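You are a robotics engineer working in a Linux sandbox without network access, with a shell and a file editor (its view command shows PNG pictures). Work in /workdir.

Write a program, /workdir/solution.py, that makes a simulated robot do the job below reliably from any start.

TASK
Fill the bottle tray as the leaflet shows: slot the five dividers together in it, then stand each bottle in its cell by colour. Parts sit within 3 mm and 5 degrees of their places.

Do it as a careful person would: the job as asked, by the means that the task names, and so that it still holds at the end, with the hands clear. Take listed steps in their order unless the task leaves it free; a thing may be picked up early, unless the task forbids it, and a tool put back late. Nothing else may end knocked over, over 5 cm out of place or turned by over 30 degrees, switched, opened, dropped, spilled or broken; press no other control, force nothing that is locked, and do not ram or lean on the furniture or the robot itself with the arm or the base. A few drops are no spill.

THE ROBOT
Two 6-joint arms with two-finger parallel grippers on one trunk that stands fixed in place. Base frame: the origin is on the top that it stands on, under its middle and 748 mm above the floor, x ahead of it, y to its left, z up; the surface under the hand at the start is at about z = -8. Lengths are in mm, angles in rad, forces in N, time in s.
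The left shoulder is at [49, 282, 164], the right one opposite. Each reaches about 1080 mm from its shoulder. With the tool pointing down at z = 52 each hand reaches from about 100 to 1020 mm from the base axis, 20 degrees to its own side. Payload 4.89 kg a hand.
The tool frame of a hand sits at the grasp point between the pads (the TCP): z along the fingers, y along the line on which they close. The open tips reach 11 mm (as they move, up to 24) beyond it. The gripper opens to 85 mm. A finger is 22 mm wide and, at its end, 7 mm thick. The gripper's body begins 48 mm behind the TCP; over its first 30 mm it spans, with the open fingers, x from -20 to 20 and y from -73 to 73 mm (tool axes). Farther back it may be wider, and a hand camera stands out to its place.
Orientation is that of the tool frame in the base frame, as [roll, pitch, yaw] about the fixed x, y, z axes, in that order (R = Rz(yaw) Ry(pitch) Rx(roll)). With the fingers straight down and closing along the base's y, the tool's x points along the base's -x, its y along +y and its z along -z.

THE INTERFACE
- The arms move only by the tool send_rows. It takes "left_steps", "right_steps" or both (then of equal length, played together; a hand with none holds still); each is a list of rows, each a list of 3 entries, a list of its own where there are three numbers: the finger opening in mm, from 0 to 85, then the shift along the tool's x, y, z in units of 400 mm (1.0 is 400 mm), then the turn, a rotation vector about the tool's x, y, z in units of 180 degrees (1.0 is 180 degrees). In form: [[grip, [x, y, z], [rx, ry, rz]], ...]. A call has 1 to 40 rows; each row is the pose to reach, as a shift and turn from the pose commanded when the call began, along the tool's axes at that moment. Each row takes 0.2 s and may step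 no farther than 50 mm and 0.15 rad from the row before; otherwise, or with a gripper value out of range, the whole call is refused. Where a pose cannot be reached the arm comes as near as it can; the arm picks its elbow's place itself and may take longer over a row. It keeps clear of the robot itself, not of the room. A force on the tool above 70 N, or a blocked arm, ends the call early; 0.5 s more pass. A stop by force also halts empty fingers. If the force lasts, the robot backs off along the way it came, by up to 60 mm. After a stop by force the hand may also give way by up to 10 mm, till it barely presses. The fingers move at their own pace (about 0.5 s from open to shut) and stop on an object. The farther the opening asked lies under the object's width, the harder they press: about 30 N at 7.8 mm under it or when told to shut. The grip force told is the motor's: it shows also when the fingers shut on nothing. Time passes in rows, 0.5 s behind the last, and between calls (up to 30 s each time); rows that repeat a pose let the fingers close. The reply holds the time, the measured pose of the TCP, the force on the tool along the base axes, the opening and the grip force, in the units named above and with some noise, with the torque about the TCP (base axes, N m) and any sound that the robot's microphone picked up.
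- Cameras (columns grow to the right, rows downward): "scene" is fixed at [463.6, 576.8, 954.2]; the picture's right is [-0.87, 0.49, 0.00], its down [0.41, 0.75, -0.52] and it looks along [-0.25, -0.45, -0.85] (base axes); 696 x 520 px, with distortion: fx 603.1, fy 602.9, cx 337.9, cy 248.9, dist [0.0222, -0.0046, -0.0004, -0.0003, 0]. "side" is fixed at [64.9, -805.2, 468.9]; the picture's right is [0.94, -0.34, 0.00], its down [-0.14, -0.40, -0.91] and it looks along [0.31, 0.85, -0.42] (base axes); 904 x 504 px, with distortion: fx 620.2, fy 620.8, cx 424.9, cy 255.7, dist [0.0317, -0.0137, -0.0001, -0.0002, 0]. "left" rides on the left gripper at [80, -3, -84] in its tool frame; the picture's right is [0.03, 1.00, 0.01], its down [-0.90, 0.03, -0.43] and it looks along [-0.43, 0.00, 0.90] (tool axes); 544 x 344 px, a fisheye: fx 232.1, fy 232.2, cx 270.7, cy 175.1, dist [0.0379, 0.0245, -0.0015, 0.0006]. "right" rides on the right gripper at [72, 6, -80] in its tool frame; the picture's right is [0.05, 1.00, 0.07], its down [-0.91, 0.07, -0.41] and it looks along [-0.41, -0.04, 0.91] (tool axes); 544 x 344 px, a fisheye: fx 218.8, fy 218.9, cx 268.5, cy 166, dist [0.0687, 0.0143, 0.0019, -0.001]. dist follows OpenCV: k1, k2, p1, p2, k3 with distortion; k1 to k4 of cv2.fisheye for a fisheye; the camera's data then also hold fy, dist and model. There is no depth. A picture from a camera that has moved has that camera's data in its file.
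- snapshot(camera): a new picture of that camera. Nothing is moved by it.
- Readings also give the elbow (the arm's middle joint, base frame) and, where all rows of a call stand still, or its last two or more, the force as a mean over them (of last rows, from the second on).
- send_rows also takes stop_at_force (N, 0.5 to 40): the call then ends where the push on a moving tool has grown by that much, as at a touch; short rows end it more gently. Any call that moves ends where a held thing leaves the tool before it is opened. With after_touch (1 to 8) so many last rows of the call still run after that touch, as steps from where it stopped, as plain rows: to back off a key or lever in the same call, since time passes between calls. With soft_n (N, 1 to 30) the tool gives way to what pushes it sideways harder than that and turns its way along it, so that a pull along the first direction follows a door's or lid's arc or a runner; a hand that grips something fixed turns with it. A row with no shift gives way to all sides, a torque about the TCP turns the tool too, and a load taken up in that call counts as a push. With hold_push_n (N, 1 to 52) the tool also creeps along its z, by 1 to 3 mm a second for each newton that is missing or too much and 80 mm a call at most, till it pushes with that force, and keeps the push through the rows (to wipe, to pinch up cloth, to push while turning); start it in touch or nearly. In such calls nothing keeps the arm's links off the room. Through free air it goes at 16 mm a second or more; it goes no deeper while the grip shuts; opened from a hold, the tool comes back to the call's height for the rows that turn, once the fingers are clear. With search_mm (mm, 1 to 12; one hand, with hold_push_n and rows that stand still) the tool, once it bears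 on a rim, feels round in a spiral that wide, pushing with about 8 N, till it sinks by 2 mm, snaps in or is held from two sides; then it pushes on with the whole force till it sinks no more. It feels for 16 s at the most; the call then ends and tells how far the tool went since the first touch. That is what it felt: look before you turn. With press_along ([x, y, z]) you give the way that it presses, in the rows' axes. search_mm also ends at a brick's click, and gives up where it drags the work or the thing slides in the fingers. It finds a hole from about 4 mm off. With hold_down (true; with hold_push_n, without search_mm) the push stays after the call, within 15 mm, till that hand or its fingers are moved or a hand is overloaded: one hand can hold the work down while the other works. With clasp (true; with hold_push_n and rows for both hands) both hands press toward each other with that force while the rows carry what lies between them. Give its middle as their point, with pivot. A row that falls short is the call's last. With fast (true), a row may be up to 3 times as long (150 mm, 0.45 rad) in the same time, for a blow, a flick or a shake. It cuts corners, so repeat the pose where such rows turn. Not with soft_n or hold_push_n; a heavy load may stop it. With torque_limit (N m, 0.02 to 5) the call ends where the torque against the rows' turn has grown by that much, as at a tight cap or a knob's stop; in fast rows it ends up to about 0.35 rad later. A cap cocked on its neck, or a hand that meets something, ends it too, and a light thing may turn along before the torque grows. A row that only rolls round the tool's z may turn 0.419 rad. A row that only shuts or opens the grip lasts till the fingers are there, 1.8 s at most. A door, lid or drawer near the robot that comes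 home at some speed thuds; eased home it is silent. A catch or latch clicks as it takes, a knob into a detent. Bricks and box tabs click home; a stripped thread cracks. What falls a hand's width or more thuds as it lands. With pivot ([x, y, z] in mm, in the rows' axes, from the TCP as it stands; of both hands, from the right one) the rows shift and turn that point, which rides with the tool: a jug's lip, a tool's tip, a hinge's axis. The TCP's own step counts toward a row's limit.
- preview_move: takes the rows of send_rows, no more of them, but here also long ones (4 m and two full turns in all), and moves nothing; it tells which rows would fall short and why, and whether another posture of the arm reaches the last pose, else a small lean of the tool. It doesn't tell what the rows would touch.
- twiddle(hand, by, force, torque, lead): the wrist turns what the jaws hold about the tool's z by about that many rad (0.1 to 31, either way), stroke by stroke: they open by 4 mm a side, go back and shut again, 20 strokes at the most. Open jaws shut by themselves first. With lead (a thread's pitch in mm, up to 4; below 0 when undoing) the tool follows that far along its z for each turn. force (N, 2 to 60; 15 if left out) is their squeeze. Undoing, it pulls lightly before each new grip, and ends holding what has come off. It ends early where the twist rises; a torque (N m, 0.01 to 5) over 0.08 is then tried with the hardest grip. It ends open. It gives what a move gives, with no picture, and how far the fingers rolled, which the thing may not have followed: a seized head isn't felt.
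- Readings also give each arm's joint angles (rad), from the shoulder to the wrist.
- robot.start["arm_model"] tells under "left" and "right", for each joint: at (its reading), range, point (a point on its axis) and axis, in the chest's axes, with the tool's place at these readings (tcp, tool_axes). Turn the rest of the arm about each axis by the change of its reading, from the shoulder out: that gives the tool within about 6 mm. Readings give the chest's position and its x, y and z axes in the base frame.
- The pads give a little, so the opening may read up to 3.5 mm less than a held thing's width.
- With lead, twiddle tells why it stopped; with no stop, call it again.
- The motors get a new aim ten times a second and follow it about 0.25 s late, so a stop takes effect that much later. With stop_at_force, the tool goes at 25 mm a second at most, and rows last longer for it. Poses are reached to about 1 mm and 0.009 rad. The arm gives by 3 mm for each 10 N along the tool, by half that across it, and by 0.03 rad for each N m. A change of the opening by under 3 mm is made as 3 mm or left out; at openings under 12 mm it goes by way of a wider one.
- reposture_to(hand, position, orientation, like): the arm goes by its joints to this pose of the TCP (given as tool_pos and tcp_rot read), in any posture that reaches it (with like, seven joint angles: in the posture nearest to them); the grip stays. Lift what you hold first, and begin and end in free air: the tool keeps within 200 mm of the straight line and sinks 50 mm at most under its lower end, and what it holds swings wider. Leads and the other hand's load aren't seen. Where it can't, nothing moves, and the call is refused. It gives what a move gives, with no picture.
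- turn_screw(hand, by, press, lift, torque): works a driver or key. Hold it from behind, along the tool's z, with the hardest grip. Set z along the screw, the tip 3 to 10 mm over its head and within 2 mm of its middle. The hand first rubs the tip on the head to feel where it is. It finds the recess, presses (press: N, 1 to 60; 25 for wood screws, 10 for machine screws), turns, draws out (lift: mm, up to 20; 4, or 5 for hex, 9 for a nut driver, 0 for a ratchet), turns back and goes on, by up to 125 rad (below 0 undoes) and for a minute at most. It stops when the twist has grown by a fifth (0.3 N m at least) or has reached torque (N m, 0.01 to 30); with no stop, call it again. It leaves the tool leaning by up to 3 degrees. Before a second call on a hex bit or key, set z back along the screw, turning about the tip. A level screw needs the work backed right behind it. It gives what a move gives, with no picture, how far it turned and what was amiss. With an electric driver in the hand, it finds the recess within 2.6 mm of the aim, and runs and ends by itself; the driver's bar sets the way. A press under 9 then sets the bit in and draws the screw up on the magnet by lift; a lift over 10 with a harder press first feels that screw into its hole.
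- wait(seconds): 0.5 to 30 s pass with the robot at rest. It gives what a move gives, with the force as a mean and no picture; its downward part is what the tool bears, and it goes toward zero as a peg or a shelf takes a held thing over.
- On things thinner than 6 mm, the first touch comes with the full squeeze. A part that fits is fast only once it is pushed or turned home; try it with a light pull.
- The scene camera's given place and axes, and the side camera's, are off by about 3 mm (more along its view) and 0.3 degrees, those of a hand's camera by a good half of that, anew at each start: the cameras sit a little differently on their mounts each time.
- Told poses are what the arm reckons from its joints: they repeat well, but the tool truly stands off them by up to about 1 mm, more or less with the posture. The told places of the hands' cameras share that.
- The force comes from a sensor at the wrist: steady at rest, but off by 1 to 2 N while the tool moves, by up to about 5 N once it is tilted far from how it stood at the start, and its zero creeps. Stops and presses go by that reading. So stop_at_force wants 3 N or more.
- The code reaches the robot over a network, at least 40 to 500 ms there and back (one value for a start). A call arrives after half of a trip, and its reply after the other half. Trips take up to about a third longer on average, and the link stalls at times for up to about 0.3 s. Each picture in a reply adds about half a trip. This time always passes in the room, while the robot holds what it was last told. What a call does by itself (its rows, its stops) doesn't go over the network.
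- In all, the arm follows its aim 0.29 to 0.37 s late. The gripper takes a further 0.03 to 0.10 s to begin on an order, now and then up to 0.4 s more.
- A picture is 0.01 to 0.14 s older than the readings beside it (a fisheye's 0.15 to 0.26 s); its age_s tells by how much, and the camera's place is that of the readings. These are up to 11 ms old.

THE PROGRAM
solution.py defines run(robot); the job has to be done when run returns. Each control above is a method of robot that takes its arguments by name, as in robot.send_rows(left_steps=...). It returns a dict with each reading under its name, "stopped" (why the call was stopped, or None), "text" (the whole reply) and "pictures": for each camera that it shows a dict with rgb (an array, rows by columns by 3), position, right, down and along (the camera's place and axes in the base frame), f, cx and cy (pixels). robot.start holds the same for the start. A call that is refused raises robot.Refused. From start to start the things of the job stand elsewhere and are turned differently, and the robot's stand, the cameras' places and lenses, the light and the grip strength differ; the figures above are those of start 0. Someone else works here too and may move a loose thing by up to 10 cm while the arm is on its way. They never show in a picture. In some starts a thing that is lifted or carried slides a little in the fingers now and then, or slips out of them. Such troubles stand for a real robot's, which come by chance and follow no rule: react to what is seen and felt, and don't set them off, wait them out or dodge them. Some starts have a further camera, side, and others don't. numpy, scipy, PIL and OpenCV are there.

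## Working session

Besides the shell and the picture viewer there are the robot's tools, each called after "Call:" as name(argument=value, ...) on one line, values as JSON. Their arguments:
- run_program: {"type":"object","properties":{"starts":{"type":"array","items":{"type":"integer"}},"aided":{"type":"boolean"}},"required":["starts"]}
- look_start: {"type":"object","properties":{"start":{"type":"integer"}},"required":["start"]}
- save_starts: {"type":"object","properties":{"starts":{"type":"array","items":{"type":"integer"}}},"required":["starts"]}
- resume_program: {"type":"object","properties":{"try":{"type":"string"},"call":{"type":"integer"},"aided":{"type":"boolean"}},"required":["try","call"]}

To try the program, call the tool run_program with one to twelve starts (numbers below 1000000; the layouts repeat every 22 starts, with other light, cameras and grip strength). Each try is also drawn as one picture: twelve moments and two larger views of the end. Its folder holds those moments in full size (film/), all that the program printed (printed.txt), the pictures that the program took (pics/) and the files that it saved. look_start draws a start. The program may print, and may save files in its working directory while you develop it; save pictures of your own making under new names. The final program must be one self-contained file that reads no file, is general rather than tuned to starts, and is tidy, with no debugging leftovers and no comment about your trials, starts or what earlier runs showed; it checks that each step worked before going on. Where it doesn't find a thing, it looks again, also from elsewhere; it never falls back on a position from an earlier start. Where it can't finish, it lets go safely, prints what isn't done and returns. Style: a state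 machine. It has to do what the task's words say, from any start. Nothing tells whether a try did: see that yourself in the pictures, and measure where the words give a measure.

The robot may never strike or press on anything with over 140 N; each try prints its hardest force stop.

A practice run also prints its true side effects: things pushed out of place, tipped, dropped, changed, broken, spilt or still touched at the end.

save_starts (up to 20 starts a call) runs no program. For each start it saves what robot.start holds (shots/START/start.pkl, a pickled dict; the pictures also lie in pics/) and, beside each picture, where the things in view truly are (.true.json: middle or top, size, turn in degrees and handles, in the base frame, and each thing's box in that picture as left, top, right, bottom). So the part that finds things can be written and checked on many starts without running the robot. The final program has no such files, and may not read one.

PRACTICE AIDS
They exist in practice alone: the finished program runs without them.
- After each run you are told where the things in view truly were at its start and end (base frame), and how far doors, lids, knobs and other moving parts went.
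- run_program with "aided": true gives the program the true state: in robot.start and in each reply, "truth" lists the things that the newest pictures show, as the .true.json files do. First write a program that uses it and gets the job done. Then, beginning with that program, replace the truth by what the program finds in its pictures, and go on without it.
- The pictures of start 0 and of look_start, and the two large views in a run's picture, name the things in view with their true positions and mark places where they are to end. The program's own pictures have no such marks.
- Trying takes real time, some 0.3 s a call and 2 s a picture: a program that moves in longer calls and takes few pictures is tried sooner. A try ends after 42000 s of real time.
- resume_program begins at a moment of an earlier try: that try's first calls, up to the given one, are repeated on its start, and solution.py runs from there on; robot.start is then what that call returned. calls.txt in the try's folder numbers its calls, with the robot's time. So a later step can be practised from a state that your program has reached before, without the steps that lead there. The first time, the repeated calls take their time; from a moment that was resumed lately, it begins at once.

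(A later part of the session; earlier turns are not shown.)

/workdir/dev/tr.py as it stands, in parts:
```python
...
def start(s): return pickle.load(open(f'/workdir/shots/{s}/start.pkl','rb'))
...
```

```bash
cd /workdir; cat dev/parts/80_job.py
```

```text
# ---------------------------------------------------------------------------- the job

TOUCH = 6.0
PUSH = {"long": 6.0, "short": 10.0, "bottle": 6.0}
PRESS, DRAG_PUSH = 14.0, 8.0
HELD_DOUBT = {"bottle": (1.5, 0.4, 3, 0.004, 0.03, 0), "short": (2, 0.5, 4, 0.005, 0.04, 0.005),
              "long": (2, 0.5, 4, 0.005, 0.03, 0.005)}
EDGE_ON_DOUBT = (0.1, 0.5, 0.1, 0.005, 0.001, 0.005)
NUDGES = [(0, 0), (0, 0), (1.5, 0), (-1.5, 0), (0, 1.5), (0, -1.5), (3, 0), (-3, 0), (0, 3), (0, -3)]
SLIDES = [(x, z, turn) for x in (0, 9, -9, 18, -18) for z in (0, -7) for turn in (0, 0.1, -0.1)]
SWINGS = [(x, z, side * turn / 10) for x, z in ((0, 0), (6, -5), (-6, -5)) for turn in range(2, 11) for side in (1, -1)]
OFF_CENTRE = 1.9
MOST_STEPS, MOST_SETBACKS, MOST_DRAGS, MOST_SEARCHES, MOST_REPEATS = 1200, 24, 6, 4, 4
MIDDLE_STATIONS = [(330, 50, 1.57), (490, 150, 3.14), (320, 240, 3.14), (440, 215, 2.2)]
SIDE_STATIONS = [(330, 740, -1.57), (200, 890, -1.57), (390, 940, -2.4), (280, 1090, -1.57), (330, 1120, 3.14)]


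class Job:
    """The state machine: each state is a method that returns the next state, or None at the end."""

    def __init__(self, robot):
        self.bench = Bench(robot.start["pictures"])
        self.hands = Hands(robot, self.bench)
        self.scene = robot.start["pictures"]["scene"]
        self.area = self.focus = self.move = self.stuck = None
        self.views, self.leads, self.failures, self.drags = [], [], [], []
        self.steps = self.searches = self.setbacks = self.handovers = self.approaches = 0
        self.calibrated = self.troubled = self.rack_drawn = False

    def run(self):
        state = self.survey
        while state:
            state = self.step(state)

    def step(self, state):
        self.steps += 1
        if self.steps == MOST_STEPS:
            return self.give_up
        try:
            return state()
        except Exception as setback:
            print(f"{state.__name__}: {setback}")
            self.setbacks += 1
            if state in (self.give_up, self.finish):
                return self.finish if state == self.give_up else None
            return self.recover if self.setbacks < MOST_SETBACKS else self.give_up

    # ---- finding the things

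    def overview(self):
        """Views of the area from high up."""
        hands, middle, views = self.hands, self.area[:, 1].mean(), []
        for hand, side in zip(HANDS, (1, -1)):
            for x, y, yaw in MIDDLE_STATIONS if middle == 0 else SIDE_STATIONS if middle * side > 0 else []:
                views += hands.look_from(hand, tool_down((x, side * y, SAFE_HEIGHT), side * yaw))
        return views

    def survey(self):
        """Looks over the bench, first where the scene camera points, till the tray is found."""
        bench, hands = self.bench, self.hands
        hands.draw_up()
        eye, along = np.array(self.scene["position"]), np.array(self.scene["along"])
        aim = eye[1] - eye[2] * along[1] / along[2]
        for middle in sorted((0, 1100, -1100), key=lambda y: abs(y - aim)):
            self.area = np.array([(-60, middle - 640), (760, middle + 640)])
            self.views = self.overview() + hands.fixed_views()
            if bench.track_tray(self.views, self.area):
                bench.calibrate(self.views)
                bench.read_leaflet(self.views, self.area)
                bench.update(self.views, self.area, sureness=0.55)
                self.focus = bench.tray.middle
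                return self.feel
        return self.finish

    def feel(self):
        """Touches the tray's floor with the shut fingers, to learn how high the table is."""
        bench, hands = self.bench, self.hands
        point = apply(bench.tray.at, Z * (TRAY_FLOOR + FINGER_REACH))
        for hand, side in itertools.product(hands.nearest_first(point), (-1, 1)):
            touch = tool_down(point, yaw_of(bench.tray.at) + side * np.pi / 2)
            if hands.space(hand, True, 0.0).room([touch])[0] > 0 and hands.try_go(hand, raised(touch, 110), then=[touch]):
                seen = bench.track_tray([hands.view(hand)], area_round(point, 260))
                if not seen or np.linalg.norm(bench.tray.middle - self.focus) > 8:
                    raise Setback("the tray is not where it was")
                hands.grip(hand, 0.0)
                if hands.follow(hand, [raised(touch, -15)], row=4.0, stop_at_force=TOUCH):
                    off = hands.at(hand)[2, 3] - touch[2, 3]
                    bench.table_felt = abs(off) < 12
                    bench.raise_table(off * bench.table_felt)
                hands.move(hand, [raised(touch, 110)])
                hands.grip(hand, 85.0)
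                if not bench.table_felt:
                    raise Setback("the tray's floor was not felt where it was seen")
                break
        return self.calibrate

    def calibrate(self):
        """Looks at the tray from close by, to learn how the cameras sit."""
        for hand in reversed(HANDS):
            self.views += self.hands.look_round(self.bench.tray.top, 225, 3, hand)
        self.calibrated = self.bench.calibrate(self.views)
        if not self.calibrated:
            raise Setback("the pictures do not agree on where the tray is")
        self.bench.update(self.views, self.area)
        return self.choose

    def search(self):
        """Looks for what is missing: first round the spot of the last trouble, then all over the bench."""
        bench, hands = self.bench, self.hands
        self.searches, self.troubled = self.searches + 1, True
        if self.searches > MOST_SEARCHES:
            bench.write_off()
            return self.choose if bench.complete() else self.finish
        views = hands.look_round(self.focus, 230 + 45 * self.searches, 4, turn=self.searches)
        area = area_round(self.focus, 260)
        if self.searches > 1:
            views, area = views + self.overview(), self.area
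        views += hands.fixed_views()
        bench.track_tray(views, area)
        bench.read_leaflet(views, self.area)
        bench.update(views, area, sureness=0.87 - 0.07 * self.searches)
        fits = [fit for tile in tiles(area) for fit in bench.sightings(views, tile)]
        self.leads = [fit.thing for fit in sorted(fits, key=lambda fit: -fit.merit)[:4] if fit.merit > 0.3]
        return self.examine

    def examine(self):
        """Looks closely at each spot where a missing part seems to lie."""
        bench = self.bench
        self.leads = [lead for lead in self.leads if bench.missing(lead.kind, lead.colour)]
        if not self.leads:
            return self.choose
        point = self.leads.pop(0).middle
        views = self.hands.look_round(point, 230, 5)
        for fit in bench.sightings(views, area_round(point, 170)):
            if fit.merit > 0.55:
                bench.adopt(fit.thing, views)
        return self.examine

    def recover(self):
        """Frees the hands that hold nothing; then goes on with a part that is still held, or searches."""
        bench, hands, move = self.bench, self.hands, self.move
        if not bench.tray or not self.calibrated and self.setbacks < MOST_REPEATS:
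            return self.survey
        if not move:
            return self.search
        if hands.holds(move.hand):
            move.setbacks += 1
            return self.release if move.engaged else self.review if move.setbacks <= MOST_REPEATS else self.put_down
        if move.place.part:
            move.place.vacate()
        if not hands.load[move.hand]:
            self.failures.append((move.hand, move.pick, 20.0))
        hands.load[move.hand], self.move = None, move.giver if hands.load[other_hand(move.hand)] else None
        self.focus = np.append(hands.at(move.hand)[:2, 3], bench.table + 40)
        bench.doubt(move.part)
        hands.follow(move.hand, [lookout(hands.aim[move.hand])], row=20.0)
        hands.grip(move.hand, 85.0)
        return self.recover

    def review(self):
        """With a part for the tray still in hand, looks from elsewhere where the tray is."""
        bench, hands, move = self.bench, self.hands, self.move
        if move.end_spin is not None:
            views = hands.look_round(bench.tray.top, 300, 2, turn=move.setbacks) + hands.fixed_views()
            bench.track_tray(views, area_round(bench.tray.middle, 300))
        return self.carry

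    # ---- taking a part

    def choose(self):
        """Picks the next part, its place and a move; of parts that are equally due, those by the arms' bases go first."""
        bench, hands = self.bench, self.hands
        self.move = self.stuck = None
        if not bench.complete():
            return self.search
        self.searches = self.handovers = 0
        if self.troubled and any(place.part for place in bench.places):
            return self.inspect
        bench.loose.sort(key=lambda part: min(np.linalg.norm(part.middle - arm.base) for arm in hands.arms.values()))
        if bench.rack and len(bench.racked()) > len(GROOVES) and not self.rack_drawn:
            self.move = Planner(hands, bench.racked()[0], bench.places[2], self.failures).rack_move()
            if self.move:
                return self.approach
        for part, places in bench.due():
            planners = [Planner(hands, part, place, self.failures) for place in places]
            for move in filter(None, (planner.first_move() for planner in planners)):
                self.move = min(move, self.move or move, key=lambda move: move.cost)
                if move.cost < HANDOVER_COST:
                    break
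            if self.move and self.move.cost < MOST_COST:
                return self.approach
            self.move = None
            if len(self.drags) < MOST_DRAGS and planners[0].may_drag():
                self.stuck = planners[0]
                if bench.tray.covers(part.middle, 30):
                    break
        if self.failures and bench.due() and not self.stuck:
            self.failures.clear()
            raise Setback("no way is left to take the next part")
        return self.drag if self.stuck else self.inspect

    def drag(self):
        """Drags a fallen part that no grip can take toward free room, under the shut fingertips."""
        hands, part = self.hands, self.stuck.part
        plan = self.stuck.drag([shift for spot, shift in self.drags if np.linalg.norm(spot - part.middle) < 20])
        hand, touch, shift = plan or (None, None, Z)
        self.focus = part.middle
        self.drags.append((part.middle, shift))
        if plan:
            hands.go(hand, raised(touch, 70), then=[touch, pose(shift) @ touch])
            hands.grip(hand, 0.0)
            hands.follow(hand, [raised(touch, -15)], row=4.0, stop_at_force=TOUCH)
            downward = (-Z @ touch[:3, :3]).tolist()
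            hands.follow(hand, [pose(shift) @ hands.aim[hand]], row=4.0, hold_push_n=DRAG_PUSH, press_along=downward)
            hands.move(hand, [raised(hands.aim[hand], 70)])
            hands.grip(hand, 85.0)
        self.failures.clear()
        self.bench.doubt(part)
        raise Setback(f"no grip could take the {part.name} as it lay")

    def approach(self):
        """Goes to above the part and looks whether it is still there."""
        bench, hands, move = self.bench, self.hands, self.move
        self.focus = move.part.middle
        cramped = hands.space(move.hand, True, 85.0).room([lookout(move.pick)])[0] < 0
        hands.opening[move.hand] = move.grip.openings[0] if cramped else 85.0
        if not hands.try_go(move.hand, lookout(move.pick), then=[move.pick]):
            self.failures.append((move.hand, move.pick, 50.0))
            return self.choose
        views, area, seen_at = [hands.view(move.hand)], area_round(self.focus, 150), move.part.at
        if move.engaged:
            bench.track_tray(views, area)
        self.approaches += 1
        spared = [part for part in bench.loose if part is not move.part and (self.approaches > 2 or not bench.rests(part))]
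        bench.update(views, area, spared=spared)
        if move.part.kind != "bottle" and not bench.rests(move.part):
            move.part.at = seen_at
        if move.part not in bench.loose and not bench.complete():
            raise Setback(f"the {move.part.name} is not where it was")
        if move.part in bench.loose and bench.complete() and np.linalg.norm(move.part.middle - self.focus) < 6:
            return self.grasp
        return self.choose

    def grasp(self):
        """Feels down to the part and shuts the fingers on it."""
        hands, move = self.hands, self.move
        hand, grip = move.hand, move.grip
        hands.opening[hand], self.approaches = grip.openings[0], 0
        hands.move(hand, [hands.aim[hand], backed(move.pick, APPROACH)])
        hands.settle(hand, backed(move.pick, APPROACH))
        hold = move.pick
        if hands.follow(hand, [move.pick], row=4.0, stop_at_force=TOUCH):
            short = np.linalg.norm((hands.at(hand) - move.pick)[:3, 3])
            if short > grip.give + 5:
                raise Setback("the fingers met something on their way to the part")
            hold = backed(move.pick, short) @ pose(0.8 * Z * (tip_reach(grip.openings[0]) - tip_reach(grip.width)))
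            hands.settle(hand, hold)
        if not -3 <= hands.grip(hand, 0.0) - grip.width <= 3 + grip.slack:
            hands.grip(hand, grip.openings[0])
            raise Setback("the fingers did not shut on the part as they should")
        if move.rack_shift is not None:
            return self.draw_rack
        hands.load[hand] = Thing(move.part.kind, inverse(hold) @ move.pick @ inverse(grip.tool))
        if move.giver:
            return self.take_over
        self.bench.loose.remove(move.part)
        return self.insert if move.engaged else self.lift

    def draw_rack(self):
        """Draws the rack nearer by the divider in the fingers, lets go, and looks where the dividers now stand."""
        bench, hands, move = self.bench, self.hands, self.move
        self.rack_drawn = True
        hands.follow(move.hand, [raised(move.rack_shift @ hands.aim[move.hand], 1)], row=3.0, stop_at_force=PRESS)
        for thing in bench.racked() + [bench.rack]:
            thing.at = move.rack_shift @ thing.at
        hands.grip(move.hand, move.grip.openings[1])
        hands.move(move.hand, [lookout(hands.aim[move.hand])], row=20.0)
        hands.grip(move.hand, 85.0)
        self.focus = bench.rack.top
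        bench.update([hands.view(move.hand)] + hands.look_round(self.focus, 260, 3), area_round(self.focus, 200))
        return self.choose

    def lift(self):
        hands, move, part = self.hands, self.move, self.move.part
        rise = LIFT[part.kind] if self.bench.rests(part) else max(LIFT.values())
        hands.move(move.hand, move.grip.way_up(hands.aim[move.hand], rise, part.tilt), row=15.0)
        return self.carry

    def hand_over(self):
        """Holds the part out to the other hand, which comes and looks how it sits."""
        hands, held = self.hands, self.move
        self.handovers += 1
        plan = Planner(hands, held.part, held.place, self.failures).handover(held)
        if not plan or self.handovers > 2 * MOST_REPEATS:
            return self.put_down
        offer, self.move = plan
        held.part.at = offer @ hands.load[held.hand].at
        hands.go(held.hand, offer)
        hands.go(self.move.hand, lookout(self.move.pick))
        self.fit_held(held, [hands.view(hand) for hand in HANDS], FALLEN_DOUBT[held.part.kind])
        return self.grasp

    def take_over(self):
        """The giving hand lets go and draws back."""
        hands, giver = self.hands, self.move.giver
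        hands.grip(giver.hand, giver.grip.openings[1])
        hands.load[giver.hand] = None
        hands.move(giver.hand, [hands.aim[giver.hand] @ pose(-60 * Z)], row=20.0)
        hands.grip(giver.hand, 85.0)
        return self.carry

    # ---- putting it in its place

    def seat(self):
        """The tool's pose with the part at its goal."""
        move = self.move
        nudge = pose((*NUDGES[move.tries], 0))
        return self.bench.goal(move.place) @ move.end_spin @ nudge @ inverse(self.hands.load[move.hand].at)

    def height(self):
        """How far the held part is above its seat."""
        return self.hands.at(self.move.hand)[2, 3] - self.seat()[2, 3]

    def carry(self):
        """Takes the part to above its place, and the other hand to where it can watch."""
        hands, move = self.hands, self.move
        if move.end_spin is None:
            return self.hand_over
        seat = self.seat()
        arrival, entry = raised(seat, ARRIVAL[move.part.kind]), raised(seat, ENTRY[move.part.kind])
        if not hands.try_go(move.hand, arrival, then=[seat]):
            return self.put_down
        if not hands.reaches(move.hand, np.array([entry, seat])):
            return self.hand_over
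        move.part.at = entry @ hands.load[move.hand].at
        move.watched = hands.watch(other_hand(move.hand), move.part, [entry, arrival, seat])
        return self.show

    def show(self):
        """Where no hand can watch, turns a divider's face to the scene camera to see how it sits in the fingers."""
        hands, move = self.hands, self.move
        if move.watched or move.engaged or move.part.kind == "bottle":
            return self.align
        middle = apply(hands.aim[move.hand], hands.load[move.hand].middle)
        ray = self.scene["position"] - middle
        turn = wrap(2 * (np.arctan2(ray[0], -ray[1]) - yaw_of(move.part.at))) / 2
        for angle in (0.7 * turn, 0.7 * wrap(turn + np.pi), 0):
            if hands.try_go(move.hand, pose(middle + 25 * Z, Z * angle) @ pose(-middle) @ hands.aim[move.hand]):
                self.measure(face_on=True)
                break
        hands.go(move.hand, raised(self.seat(), ARRIVAL[move.part.kind]))
        return self.align

    def fit_held(self, move, views, doubt, slips=SLIDES + SWINGS):
        """Finds how the part sits in the fingers of the move's hand; it may have slid or swung in them."""
        hands, hand, part = self.hands, move.hand, move.part
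        if not hands.holds(hand):
            raise Setback("the part has slipped out")
        part.at = hands.at(hand) @ hands.load[hand].at
        pads = apply(inverse(hands.load[hand].at), Z * (tip_reach(move.grip.width) - PAD))
        best, best_score = None, -np.inf
        for x, z, turn in slips:
            guess = Thing(part.kind, part.at @ pose(pads + (x, 0, z), Y * turn) @ pose(-pads), part.colour)
            fit = Fit(guess, views, self.bench.things(), doubt, pads, reach=12)
            score = 2 * fit.support + fit.end_support + 0.3 * (best is None) - 0.2 * abs(turn)
            if score > best_score:
                best, best_score = fit, score
            if fit.holds(0.65) and fit.end_support > 0.55 and not (x or z or turn):
                break
        if best.holds(0.5):
            part.at = best.thing.at
            hands.load[hand].at = inverse(hands.at(hand)) @ part.at

    def measure(self, face_on):
        """Looks where the tray is and how the part sits in the fingers."""
        bench, hands, move = self.bench, self.hands, self.move
        hand, part = move.hand, move.part
        views = [hands.view(hand)] + ([hands.view(other_hand(hand))] if move.watched else hands.fixed_views())
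        part.at = hands.at(hand) @ hands.load[hand].at
        if not any(bench.track_tray(some, area_round(bench.tray.middle, 260), [part]) for some in (views, views[:1])):
            raise Setback("the tray is not to be seen")
        bench.match_views(views, [part])
        if face_on:
            self.fit_held(move, views, HELD_DOUBT[part.kind])
        else:
            self.fit_held(move, views, EDGE_ON_DOUBT, SLIDES[:1])
        if face_on and not move.engaged and not bench.check_slots(part, views):
            hands.load[hand].at, move.end_spin = inverse(hands.at(hand)) @ part.at, None
            raise Setback(f"the {part.name} is upside down")

    def align(self):
        """Brings the part right over its place, till a new look asks for next to no change."""
        hands, move, hand = self.hands, self.move, self.move.hand
        for _ in range(1 if move.engaged else 4):
            self.measure(face_on=move.watched or move.part.kind == "bottle")
            entry = raised(self.seat(), move.entry)
            miss = entry[:3, 3] - hands.at(hand)[:3, 3]
            if np.linalg.norm(turn_of(inverse(entry) @ hands.at(hand))) > 0.15 and not move.engaged:
                move.end_spin = Planner(hands, move.part, move.place, self.failures).spin_as_held(move)
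                raise Setback(f"the {move.part.name} is askew over its place")
            if np.linalg.norm(miss[:2]) > 30:
                raise Setback("the tray has been moved")
            if np.linalg.norm(miss) < 4:
                break
            feeling = {} if move.engaged else {"stop_at_force": TOUCH}
            hands.move(hand, [raised(entry, max(-miss[2], 0)), entry], row=5.0, **feeling)
        return self.insert

    def insert(self):
        """Lowers the part till it bears; where that is short of its seat, backs off to look and try again."""
        hands, move, kind = self.hands, self.move, self.move.part.kind
        hands.settle(move.hand, raised(self.seat(), move.entry))
        hands.follow(move.hand, [raised(hands.aim[move.hand], -self.height() - 6)], row=3.0, stop_at_force=PUSH[kind])
        if not hands.holds(move.hand):
            raise Setback("the part has slipped out")
        if self.height() < 8:
            return self.release
        if move.tries + 1 >= (MOST_REPEATS if move.engaged else len(NUDGES)):
            return self.release if move.engaged else self.put_down
        move.tries += 1
        if kind == "short" and self.height() < SLOT_GRIP:
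            move.entry = self.height() + 2
        hands.move(move.hand, [raised(hands.aim[move.hand], move.entry - self.height())], row=10.0)
        return self.show

    def release(self):
        hands, move = self.hands, self.move
        hands.grip(move.hand, move.grip.openings[1])
        hands.load[move.hand] = None
        self.bench.fill(move.place, move.part)
        hands.move(move.hand, [raised(hands.aim[move.hand], 40)], row=20.0)
        return self.press if move.part.kind == "short" else self.check

    def press(self):
        """Presses a short divider home at its middle, with the shut fingers, and feels whether it is."""
        hands, move = self.hands, self.move
        hands.grip(move.hand, 0.0)
        at = hands.aim[move.hand]
        tip = apply(at, (-10 * np.clip(10 * at[2, 0], -1, 1), 3, FINGER_REACH))
        home = pose(move.part.top - tip) @ at
        hands.move(move.hand, [raised(home, tip[2] - move.part.top[2])])
        hands.follow(move.hand, [raised(home, -10)], row=3.0, stop_at_force=PRESS)
        if abs(hands.at(move.hand)[2, 3] - home[2, 3]) > 7:
            move.place.vacate()
        hands.move(move.hand, [raised(hands.aim[move.hand], 15)])
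        return self.check

    def check(self):
        """Looks whether the part sits in its place."""
        hands, move = self.hands, self.move
        hands.move(move.hand, [raised(hands.aim[move.hand], 30)])
        hands.grip(move.hand, 85.0)
        self.focus = move.part.middle
        self.bench.verify([move.place], [hands.view(move.hand)], OFF_CENTRE)
        return self.choose

    # ---- ending

    def inspect(self):
        """After a trouble, and at the end, looks at the tray from several sides to see that all has stayed in place."""
        bench = self.bench
        self.focus = bench.tray.middle
        views = self.hands.look_round(bench.tray.top + 30 * Z, 225, 3)
        midway, self.troubled = self.troubled, False
        return self.finish if bench.verify(bench.places, views, OFF_CENTRE + 0.5) and not midway else self.choose

    def set_down(self):
        """Lowers what a hand holds onto a free spot of the table, or else where it is, and lets go of it."""
        hands = self.hands
        for hand in filter(hands.holds, HANDS):
            balls = carried(hands.aim[hand], hands.load[hand].balls())
            foot = np.append(balls[:, :2].mean(0), (balls[:, 2] - balls[:, 3]).min())
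            goals = [pose(spot + 20 * Z - foot) @ hands.aim[hand] for spot in self.bench.free_spots()]
            for goal in itertools.islice(itertools.compress(goals, hands.space(hand, True).room(goals) > 8), 3):
                if hands.try_go(hand, goal):
                    break
            hands.follow(hand, [raised(hands.aim[hand], self.bench.table - hands.aim[hand][2, 3])], row=4.0, stop_at_force=TOUCH)
            hands.grip(hand, min(hands.width(hand) + 14, 85.0))
            hands.load[hand], self.focus = None, hands.at(hand)[:3, 3]
            hands.move(hand, [backed(hands.aim[hand], 70)], row=20.0)
            hands.grip(hand, 85.0)
        self.move = None

    def put_down(self):
        """Puts down a part that cannot be brought to its place as it is held, to take it anew."""
        part = self.move.part
        self.set_down()
        raise Setback(f"the {part.name} had to be put down")

    def give_up(self):
        self.set_down()
        return self.finish

    def finish(self):
        """Tells what is not done, and takes the hands clear."""
        bench, hands = self.bench, self.hands
        undone = [place.wants.name for place in bench.places if not place.part or place.given_up]
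        if not bench.knows_cells():
            undone.append("the bottles")
        print("Not in place: " + ", ".join(undone) if undone else "The tray is filled.")
        for hand in HANDS:
            hands.follow(hand, [raised(hands.aim[hand], max(250 - hands.aim[hand][2, 3], 0))])


def run(robot):
    Job(robot).run()
```

```bash
cd /workdir; cat dev/trace.py; cat dev/build.sh; cat dev/mont.py
```

```text
import pickle
np.set_printoptions(precision=2, suppress=True, linewidth=200)
NAMES={'floor':'red','lemon':'yellow','pine':'green','rinse':'blue','silver':'white'}
def true_things(truth):
    out=[]
    for t in truth:
        kind={'bottle tray':'tray','long divider':'long','short divider':'short'}.get(t['name'],'bottle' if t['name'].endswith(' bottle') and t['name'].split()[0] in NAMES else None)
        if kind and not any(np.allclose(o.at[:2,3],t['centre'][:2]) and o.kind==kind for o in out): out.append(Thing(kind,pose(t['centre'][:2]+[t['foot_top_z'][0]],Z*np.radians(t['yaw'])),NAMES.get(t['name'].split()[0])))
    return out
def run(robot):
    reps = [robot.snapshot(camera=c) for c in ('scene', 'left', 'right')]
    robot.start['pictures'] = {c: p for r in reps for c, p in r['pictures'].items()}
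    truth = [t for r in reps for t in r['truth']]
    pickle.dump(dict(start=robot.start, truth=truth), open('state.pkl', 'wb'))
    job = Job(robot); H, b = job.hands, job.bench
    T = true_things(truth); tray = [t for t in T if t.kind == 'tray'][0]; b.table = tray.at[2, 3]; b.put_tray(tray.at)
    h = min(HANDS, key=H.width); part = min(T, key=lambda t: np.linalg.norm(t.top - H.at(h)[:3, 3])); b.loose = [t for t in T if t not in (tray, part)]
    H.load[h] = Thing('bottle', inverse(H.at(h)) @ part.at); H.opening[h] = 0
    print(h, H.at(h), H.at(other_hand(h)), part.middle)
    for k, spin in enumerate(spins('bottle')[::2]):
        goal = raised(b.tray.at @ pose((-48, 24, 4)) @ spin @ inverse(H.load[h].at), 128)
        way = H.space(h).route(H.aim[h], goal)
        print(k, H.space(h).room([H.aim[h], goal]), None if way is None else (len(way), way[:8, :3, 3].round().tolist(), robot.preview_move(**H.rows(h, way[:40], True))['text'][:260]))
cd /workdir; if [ "$1" = final ]; then cat dev/parts/*.py > solution.py; else cat dev/parts/*.py dev/debug.py > solution.py; fi; python -c "import solution" && wc -l solution.py
import cv2,numpy as np,sys
def mont(ims,cols=2,scale=1.0,out='/workdir/dev/m1.png'):
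    ims=[cv2.imread(i) if isinstance(i,str) else i for i in ims]
    ims=[cv2.resize(i,None,fx=scale,fy=scale,interpolation=cv2.INTER_CUBIC if scale>1 else cv2.INTER_AREA) for i in ims]
    ims=[i if i.ndim==3 else cv2.cvtColor(i,cv2.COLOR_GRAY2BGR) for i in ims]
    H=max(i.shape[0] for i in ims);W=max(i.shape[1] for i in ims)
    rows=(len(ims)+cols-1)//cols
    M=np.zeros((H*rows,W*cols,3),np.uint8)
    for k,i in enumerate(ims): M[k//cols*H:k//cols*H+i.shape[0],k%cols*W:k%cols*W+i.shape[1]]=i
    cv2.imwrite(out,M)
if __name__=='__main__':
    mont(sys.argv[3:],int(sys.argv[1]),float(sys.argv[2]))
```

```bash
cd /workdir; cp solution.py dev/final_044.py; cat > solution.py <<'E'
import pickle
def run(robot):
    print(robot.start['text'][:1800])
    reps=[robot.snapshot(camera=c) for c in ('scene','side','left','right')]
    pickle.dump(dict(start=robot.start,reps=reps),open('state.pkl','wb'))
E
cat dev/parts/10_arm.py dev/parts/20_plan.py
```

```text
# ---------------------------------------------------------------------------- the arms

UPPER_ARM, FOREARM, WRIST_LINK, TOOL_LENGTH = 425.0, 392.0, 100.0, 242.0
SHOULDER_OFFSET, WRIST_OFFSET = 138.0, 134.0
FINGER_REACH = 24.0
MAST = np.vstack([chain((0, 0, 20), (0, 0, 50), 46, 2), chain((20, 0, 92), (-90, 0, 92), 38, 4),
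                  chain((0, 0, 120), (-170, 0, 820), 24, 22)])


def tip_reach(opening):
    """How far the fingertips stand out beyond the TCP."""
    return np.interp(opening, (0, 25, 45, 55, 70, 85), (FINGER_REACH, 23.7, 22.0, 20.3, 16.6, 11.0))


def tool_balls(opening):
    """The gripper with its camera, in the tool frame."""
    balls = [chain((0, 0, -95), (0, 0, -215), 41, 4), [(-42, 0, -102, 28), (88, 0, -98, 27), (58, 0, -112, 14)]]
    tip = tip_reach(opening)
    for side in (-1, 1):
        pad = side * (opening / 2 + 7)
        balls += [chain((x, pad, tip - 8), (x, pad, tip - 34), 8, 3) for x in (-4, 4)]
        balls.append(chain((0, side * (opening / 2 + 15), tip - 51), (0, side * 52, -72), 17, 4))
        balls.append([(0, side * 25, -68, 23), (0, side * 52, -88, 21)])
    return np.vstack(balls)


class Arm:
    """Kinematics of one arm, elbow up; the left arm is the right one's mirror image."""

    def __init__(self, hand, start):
        model = start["arm_model"][hand]
        self.hand = hand
        self.base = np.array(model["point"][0]) + np.array(start["chest position"])
        self.side = 1.0 if hand == "right" else -1.0
        self.limits = np.delete(np.array(model["range"]), 2, axis=0)

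    def wrist_frame(self, points, pointing):
        """Wrist centres, the arm's forward and sideways axes, and the wrist link's direction."""
        wrist = points - TOOL_LENGTH * pointing
        flat = (wrist - self.base)[:, :2]
        offset = np.arcsin(np.minimum(WRIST_OFFSET / (np.linalg.norm(flat, axis=1) + 1e-9), 1))
        heading = np.arctan2(flat[:, 1], flat[:, 0]) - self.side * offset
        forward = np.stack([np.cos(heading), np.sin(heading), 0 * heading], -1)
        across = np.cross(Z, forward)
        return wrist, forward, self.side * across, unit(np.cross(pointing, across))

    def solve(self, poses):
        """Joint angles, whether they can be had, and the links' balls for a stack of poses."""
        pointing, tool_x = poses[:, :3, 2], poses[:, :3, 0]
        wrist, forward, inward, link = self.wrist_frame(poses[:, :3, 3], pointing)
        end = wrist - WRIST_LINK * link - self.base
        out, up = dot(end, forward), end[:, 2]
        bend = (out ** 2 + up ** 2 - UPPER_ARM ** 2 - FOREARM ** 2) / (2 * UPPER_ARM * FOREARM)
        elbow = np.arccos(np.clip(bend, -1, 1))
        lift = np.arctan2(out, up) - np.arctan2(FOREARM * np.sin(elbow), UPPER_ARM + FOREARM * np.cos(elbow))
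        joints = np.stack([
            self.side * np.arctan2(forward[:, 1], forward[:, 0]), lift, elbow,
            lift + elbow + np.arctan2(link[:, 2], dot(link, forward)),
            np.arccos(np.clip(dot(pointing, inward), -1, 1)),
            self.side * np.arctan2(-dot(tool_x, np.cross(pointing, link)), -dot(tool_x, link))], -1)
        possible = ((joints > self.limits[:, 0] + 0.06) & (joints < self.limits[:, 1] - 0.06)).all(1)
        possible &= (elbow > 0.22) & (dot(wrist - self.base, forward) > 90) & (np.sin(joints[:, 4]) > 0.3)

        joint = self.base + UPPER_ARM * (np.sin(lift)[:, None] * forward + np.cos(lift)[:, None] * Z)
        fore = self.base + out[:, None] * forward + up[:, None] * Z
        upper = np.concatenate([
            chain(self.base - Z * 120 + 0 * inward, self.base + Z * 15, 63, 4),
            chain(self.base + 90 * inward, self.base + SHOULDER_OFFSET * inward, 88, 3),
            chain(self.base + SHOULDER_OFFSET * inward, joint + SHOULDER_OFFSET * inward, 52, 10)], 1)
        middle = np.concatenate([chain(joint + 20 * inward, joint + 160 * inward, 60, 4),
                                 chain(joint + 7 * inward, fore + 7 * inward, 42, 10)], 1)
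        lower = np.concatenate([chain(fore - 12 * inward, fore + WRIST_OFFSET * inward, 43, 4),
                                chain(wrist - 115 * link, wrist, 43, 4),
                                chain(wrist - 22 * pointing, wrist, 43, 1)], 1)
        return joints, possible, (upper, middle, lower)

    def balls(self, at, opening):
        return np.vstack([part[0] for part in self.solve(at[None])[2]] + [carried(at, tool_balls(opening))])

    def poses_along(self, points, first, last, share):
        """Poses at the points that turn from the first to the last within the wrist's range."""
        pointing = unit(first[:3, 2] + share[:, None] * (last[:3, 2] - first[:3, 2]))
        rolls = self.side * self.solve(np.stack([first, last]))[0][:, 5]
        roll = (rolls[0] + share * (rolls[1] - rolls[0]))[:, None]
        link = self.wrist_frame(points, pointing)[3]
        tool_x = -link * np.cos(roll) - np.cross(pointing, link) * np.sin(roll)
        poses = np.tile(np.eye(4), (len(points), 1, 1))
        poses[:, :3] = np.stack([tool_x, np.cross(pointing, tool_x), pointing, points], -1)
        return poses


# ---------------------------------------------------------------------------- free ways

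ROW_SHIFT, ROW_TURN = 42.0, 0.135
ROBOT_MARGIN = 8.0
CLEARANCE = 18.0
NO_REACH = -999.0


class Space:
    """What one arm has to keep clear of, with its opening and its load (balls, tool frame)."""

    def __init__(self, arm, now, opening, table, things, robot_balls, load=None):
        self.arm, self.table, self.robot_balls = arm, table, np.vstack([MAST, robot_balls])
        self.tool = tool_balls(opening) if load is None else np.vstack([tool_balls(opening), load])
        self.boxes = [box for thing in things if thing.kind != "bottle" for box in self.boxes_of(thing)]
        self.bottles = [thing.balls() for thing in things if thing.kind == "bottle"]
        self.shoulder_gaps = np.minimum(self.gaps_to_things(arm.solve(now[None])[2][0][:, 4:], []) - 4, 0)

    @staticmethod
    def boxes_of(thing):
        """A thing's boxes; the leaflet also has its prop, and behind that the wall."""
        if thing.kind != "leaflet":
            return thing.boxes()
        foot = pose(thing.at[:3, 3], Z * yaw_of(thing.at))
        rear = apply(foot, [(-210, 200, 0), (210, 200, 0)])[:, 0].max()
        return thing.boxes() + [(foot @ pose((0, 135, 45)), np.array([205.0, 65, 55])),
                                (foot @ pose((0, 165, 100)), np.array([205.0, 35, 110])),
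                                (pose((rear + 160, 0, 0)), np.array([100.0, 3000, 3000]))]

    def gaps_to_things(self, balls, boxes):
        gaps = [gap_to_box(balls, box) for box in boxes] + [gap_to_balls(balls, bottle) for bottle in self.bottles]
        return np.stack(gaps + [(balls[..., 2] - balls[..., 3]).min(1) - self.table], -1)

    def gaps(self, poses):
        """At each pose, the gap to each obstacle. The shoulder may stay as near to a thing as it is now."""
        _, possible, (upper, middle, lower) = self.arm.solve(poses)
        upper, middle, lower = upper[possible], middle[possible], lower[possible]
        tool = carried(poses[possible], self.tool)
        hand = np.concatenate([lower, tool], 1)
        moving = np.concatenate([middle, hand], 1)
        gaps = np.column_stack([
            gap_to_balls(hand, upper) - ROBOT_MARGIN, gap_to_balls(tool, middle),
            gap_to_balls(np.concatenate([upper, moving], 1), self.robot_balls) - ROBOT_MARGIN,
            self.gaps_to_things(upper[:, 4:], []) - self.shoulder_gaps, self.gaps_to_things(moving, self.boxes)])
        result = np.full((len(poses), gaps.shape[1]), NO_REACH)
        result[possible] = gaps
        return result

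    def room(self, poses):
        """The least gap at each pose."""
        poses = np.array(poses)
        return np.concatenate([[]] + [self.gaps(poses[k:k + 100]).min(1) for k in range(0, len(poses), 100)])

    def ground_tracks(self, a, b):
        """Ways from a to b as seen from above: straight, round the arm's base, and bowed."""
        share = np.linspace(0, 1, 41)[:, None]
        centre = self.arm.base[:2]
        straight = a + share * (b - a)
        polar = np.array([(np.hypot(*p), np.arctan2(p[1], p[0])) for p in (a - centre, b - centre)])
        radius, angle = (polar[0] + share * (polar[1] - polar[0])).T
        outward = np.stack([np.cos(angle), np.sin(angle)], -1)
        bow = np.sin(np.pi * share)
        aside = unit(np.array([a[1] - b[1], b[0] - a[0]]))
        return ([straight] + [centre + (radius[:, None] + by * bow) * outward for by in (0, 80)]
                + [straight + by * bow * aside for by in (70, -70, 160, -160)])

    def way_over(self, first, last, track, height):
        """Up to the height, along the track while turning, and down: poses one row apart."""
        lower, upper = np.maximum([first[2, 3], last[2, 3]], height)
        length = np.hypot(np.linalg.norm(np.diff(track, axis=0), axis=1).sum(), upper - lower)
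        joints = self.arm.solve(np.stack([first, last]))[0]
        turn = abs(np.diff(joints[:, 5] - joints[:, 0])[0]) + angle_between(first[:3, 2], last[:3, 2])
        share = np.linspace(0, 1, int(max(length / ROW_SHIFT, turn / ROW_TURN)) + 2)
        along = [np.interp(share, np.linspace(0, 1, len(track)), track[:, k]) for k in (0, 1)]
        level = self.arm.poses_along(np.stack(along + [lower + share * (upper - lower)], -1), first, last, share)
        return np.array(line(first, level[0]) + list(level[1:]) + line(level[-1], last))

    def way_out(self, at):
        """The pose itself or, if that is cramped, a roomier one a short way up and aside."""
        steps = [np.array([20 * np.cos(angle), 20 * np.sin(angle), 15]) for angle in np.arange(8) * np.pi / 4]
        rooms = np.min([self.room([pose(times * step) @ at for step in steps]) for times in (1, 2, 3)], axis=0)
        return pose(3 * steps[rooms.argmax()]) @ at if self.room([at])[0] < min(rooms.max(), 2 * CLEARANCE) else at

    def route(self, first, last):
        """A free way between two poses, or None."""
        way = self.plain_route(first, last)
        if way is None and self.room([last])[0] > -ROBOT_MARGIN:
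            way = self.plain_route(self.way_out(first), self.way_out(last))
            return None if way is None else np.array([self.way_out(first), *way, last])
        return way

    def plain_route(self, first, last):
        """The shortest free way up, over and down, if possible above the bottles' height; or None."""
        ends = self.gaps(np.stack([first, last]))
        if ends[1, 0] == NO_REACH:
            return None
        tool = carried(np.stack([first, last]), self.tool)
        depth = (np.array([first[2, 3], last[2, 3]]) - (tool[..., 2] - tool[..., 3]).min(1)).max()
        over = self.table + BOTTLE_HEIGHT + CLEARANCE + 2 + depth
        heights = [over + rise for rise in (0, 45, 100, 170, 250, -40, -90)]
        if np.linalg.norm((first - last)[:2, 3]) < 30:
            heights.insert(0, self.table)
        best, best_spare = None, -CLEARANCE
        for height in heights:
            tracks = self.ground_tracks(first[:2, 3], last[:2, 3])
            for way in sorted((self.way_over(first, last, track, height) for track in tracks), key=len):
                away = np.stack([np.linalg.norm(way[:, :2, 3] - end[:2, 3], axis=1) for end in (first, last)])
                eased = ends[:, None] - 2 + away[..., None] * np.where(ends[:, None] == NO_REACH, 10.0, 0.1)
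                wanted, gaps = np.minimum(eased.min(0), CLEARANCE), self.gaps(way)
                spare = (gaps - wanted).min()
                if spare >= 0:
                    return way
                if spare > best_spare and (gaps >= np.minimum(wanted, 2)).all():
                    best, best_spare = way, spare
        return best


def line(first, last, shift=ROW_SHIFT, turn=ROW_TURN):
    """Poses on the straight way from the first (left out) to the last."""
    step = inverse(first) @ last
    move, twist = step[:3, 3], turn_of(step)
    count = max(1, int(np.ceil(max(np.linalg.norm(move) / shift, np.linalg.norm(twist) / turn) - 1e-6)))
    return [first @ pose(move * k / count, twist * k / count) for k in range(1, count + 1)]


class Driver:
    """Talks to the robot in base-frame poses and keeps its newest readings."""

    def __init__(self, robot):
        self.robot = robot
        self.reading = dict(robot.start)
        self.aim = {hand: self.at(hand) for hand in HANDS}
        self.opening = {hand: min(85.0, self.width(hand)) for hand in HANDS}

    def at(self, hand):
        T = pose(self.reading[hand + "_tool_pos"])
        T[:3, :3] = Rotation.from_euler("xyz", self.reading[hand + "_tcp_rot"]).as_matrix()
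        return T

    def width(self, hand):
        return self.reading[hand + "_grip_width"]

    def rows(self, hand, poses, unwound=False):
        """The poses as rows; unwound, their turns run on past a half turn."""
        steps = inverse(self.aim[hand]) @ np.array(poses)
        turns = turn_of(steps) / np.pi
        for before, turn in zip(turns, turns[1:]) if unwound else ():
            turn -= 2 * unit(turn) * (np.linalg.norm(turn - before) > 1)
        return {hand + "_steps": [[float(self.opening[hand]), (step[:3, 3] / 400).tolist(), turn.tolist()]
                                  for step, turn in zip(steps, turns)]}

    def reaches(self, hand, way):
        """Whether the robot expects to get through these poses."""
        picked = np.unique(np.linspace(0, len(way) - 1, 40).round().astype(int))
        return "fall short" not in self.robot.preview_move(**self.rows(hand, way[picked], unwound=True))["text"]

    def follow(self, hand, way, row=49.0, **options):
        """Moves the hand through the poses, no more than so far a row; returns why it stopped early, or None."""
        poses = []
        for target in way:
            poses += line(poses[-1] if poses else self.aim[hand], target, row, 0.148)
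        for first in range(0, len(poses), 40):
            part = poses[first:first + 40]
            reply = self.robot.send_rows(**self.rows(hand, part), **options)
            self.reading.update(reply)
            stop = reply["stopped"] or ("out of reach" if "out of reach" in reply["text"] else None)
            self.aim[hand] = self.at(hand) if stop or "hold_push_n" in options else part[-1]
            if stop:
                return stop
        return None

    def settle(self, hand, goal):
        """Moves straight to a near pose and takes out what the arm falls short of it."""
        for _ in range(3):
            self.aim[hand] = self.at(hand)
            miss = inverse(self.aim[hand]) @ goal
            if np.linalg.norm(miss[:3, 3]) < 0.35 and np.linalg.norm(turn_of(miss)) < 0.003:
                break
            stop = self.follow(hand, [goal], row=20.0)
            if stop:
                return stop
        return None

    def grip(self, hand, opening):
        self.opening[hand] = opening
        self.follow(hand, [self.aim[hand]])
        return self.width(hand)

    def picture(self, camera):
        return self.robot.snapshot(camera=camera)["pictures"][camera]
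```

Call:
resume_program(try="044_start488", call=456, aided=true)

```text
start 488: the program ran to its end; ended at 888 s after 4 calls; force stops 0; side effects: none; picture: runs/045_start488/film.png
truly, at the start (base frame, mm): bottle tray middle [280.0, 155.0, 20.0], turned 154.0 degrees; long divider middle [313.0, 385.0, 32.0], turned -22.0 degrees; short divider middle [340.0, 451.0, 40.0], turned 158.0 degrees; short divider middle [327.0, 418.0, 40.0], turned 158.0 degrees; short divider middle [300.0, 351.0, 40.0], turned 158.0 degrees; short divider middle [286.0, 318.0, 40.0], turned -21.0 degrees; floor polish bottle middle [368.0, -230.0, 49.0], turned -10.0 degrees; floor polish bottle middle [216.0, 28.0, 49.0], turned 61.0 degrees; lemon oil bottle middle [193.0, -46.0, 49.0], turned -103.0 degrees; lemon oil bottle middle [443.0, 29.0, 49.0], turned -154.0 degrees; pine wash bottle middle [421.0, -72.0, 49.0], turned 1.0 degrees; rinse aid bottle middle [171.0, -291.0, 49.0], turned -66.0 degrees; rinse aid bottle middle [189.0, -149.0, 49.0], turned -11.0 degrees; silver dip bottle middle [321.0, -30.0, 49.0], turned 9.0 degrees; silver dip bottle middle [368.0, -155.0, 49.0], turned 134.0 degrees; leaflet middle [595.0, 150.0, 130.0], turned -95.0 degrees
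truly, at the end (base frame, mm): bottle tray middle [281.0, 155.0, 20.0], turned 154.0 degrees; long divider middle [281.0, 155.0, 28.0], turned -26.0 degrees; short divider middle [345.0, 123.0, 36.0], turned 64.0 degrees; short divider middle [302.0, 144.0, 36.0], turned 64.0 degrees; short divider middle [259.0, 165.0, 36.0], turned 64.0 degrees; short divider middle [216.0, 187.0, 36.0], turned -116.0 degrees; floor polish bottle middle [205.0, 219.0, 53.0], turned 55.0 degrees; floor polish bottle middle [216.0, 28.0, 49.0], turned 61.0 degrees; lemon oil bottle middle [249.0, 197.0, 53.0], turned -107.0 degrees; lemon oil bottle middle [443.0, 29.0, 49.0], turned -154.0 degrees; pine wash bottle middle [421.0, -72.0, 49.0], turned 1.0 degrees; pine wash bottle middle [291.0, 176.0, 53.0], turned 129.0 degrees; rinse aid bottle middle [336.0, 154.0, 53.0], turned -24.0 degrees; rinse aid bottle middle [189.0, -149.0, 49.0], turned -11.0 degrees; silver dip bottle middle [321.0, -30.0, 49.0], turned 9.0 degrees; silver dip bottle middle [444.0, -151.0, 17.0], turned 93.0 degrees
time_s: 885.1
left_tool_pos: [283.4, 146.1, 201.7]
left_tcp_rot: [3.133, 0.075, -1.562]
left_wrist_force: [0.2, 0.3, 0.1]
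left_ft_torque: [-0.05, 0.04, -0.01]
left_grip_width: 85.2
left_grip_force: 0.1
left_joint angles: [0.541, -0.309, 0.0, 2.194, 1.84, 1.63, 2.122]
left_elbow: [-54.0, 481.0, 568.8]
right_tool_pos: [470.2, -144.5, 99.4]
right_tcp_rot: [-2.643, -0.64, 2.473]
right_wrist_force: [-1.9, -0.9, 0.5]
right_ft_torque: [0.05, -0.29, -0.07]
right_grip_width: 85.2
right_grip_force: 0.1
right_joint angles: [0.251, 0.543, 0.0, 1.527, 1.288, 1.443, 0.698]
right_elbow: [271.1, -358.9, 528.0]
right joints allow a turn about the tool's z of: [2.269, -3.665]
the right wrist leant on something, up to 60 N
chest position: [-0.0, 0.2, 164.1]
chest axes: [[1.0, 0.0, 0.0], [0.0, 1.0, 0.0], [0.0, 0.0, 1.0]]
hardest press of base, trunk or arm so far: 60 N
stops so far: 1
stopped in row 21 (right hand): the arm was blocked (hand on something outside); the commanded pose is now the measured one
```

```bash
cd /workdir; cp dev/final_044.py solution.py; md5sum solution.py; ls runs/045_start488 runs/045_start488/pics; python dev/mont.py 2 1.0 $(ls runs/045_start488/pics/*.png | tail -4)
```

```text
ed07f235a4cfd65cf66fa67358bf9dc3  solution.py
runs/045_start488:
calls.txt
film
film.png
pics
printed.txt
solution.py
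state.pkl

runs/045_start488/pics:
510_scene.json
510_scene.png
511_side.json
511_side.png
512_left.json
512_left.png
513_right.json
513_right.png
```

```bash
cd /workdir; md5sum solution.py; ls -la dev/m1.png
```

```text
ed07f235a4cfd65cf66fa67358bf9dc3  solution.py
-rw-r--r-- 1 agent agent 1803914 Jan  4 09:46 dev/m1.png
```

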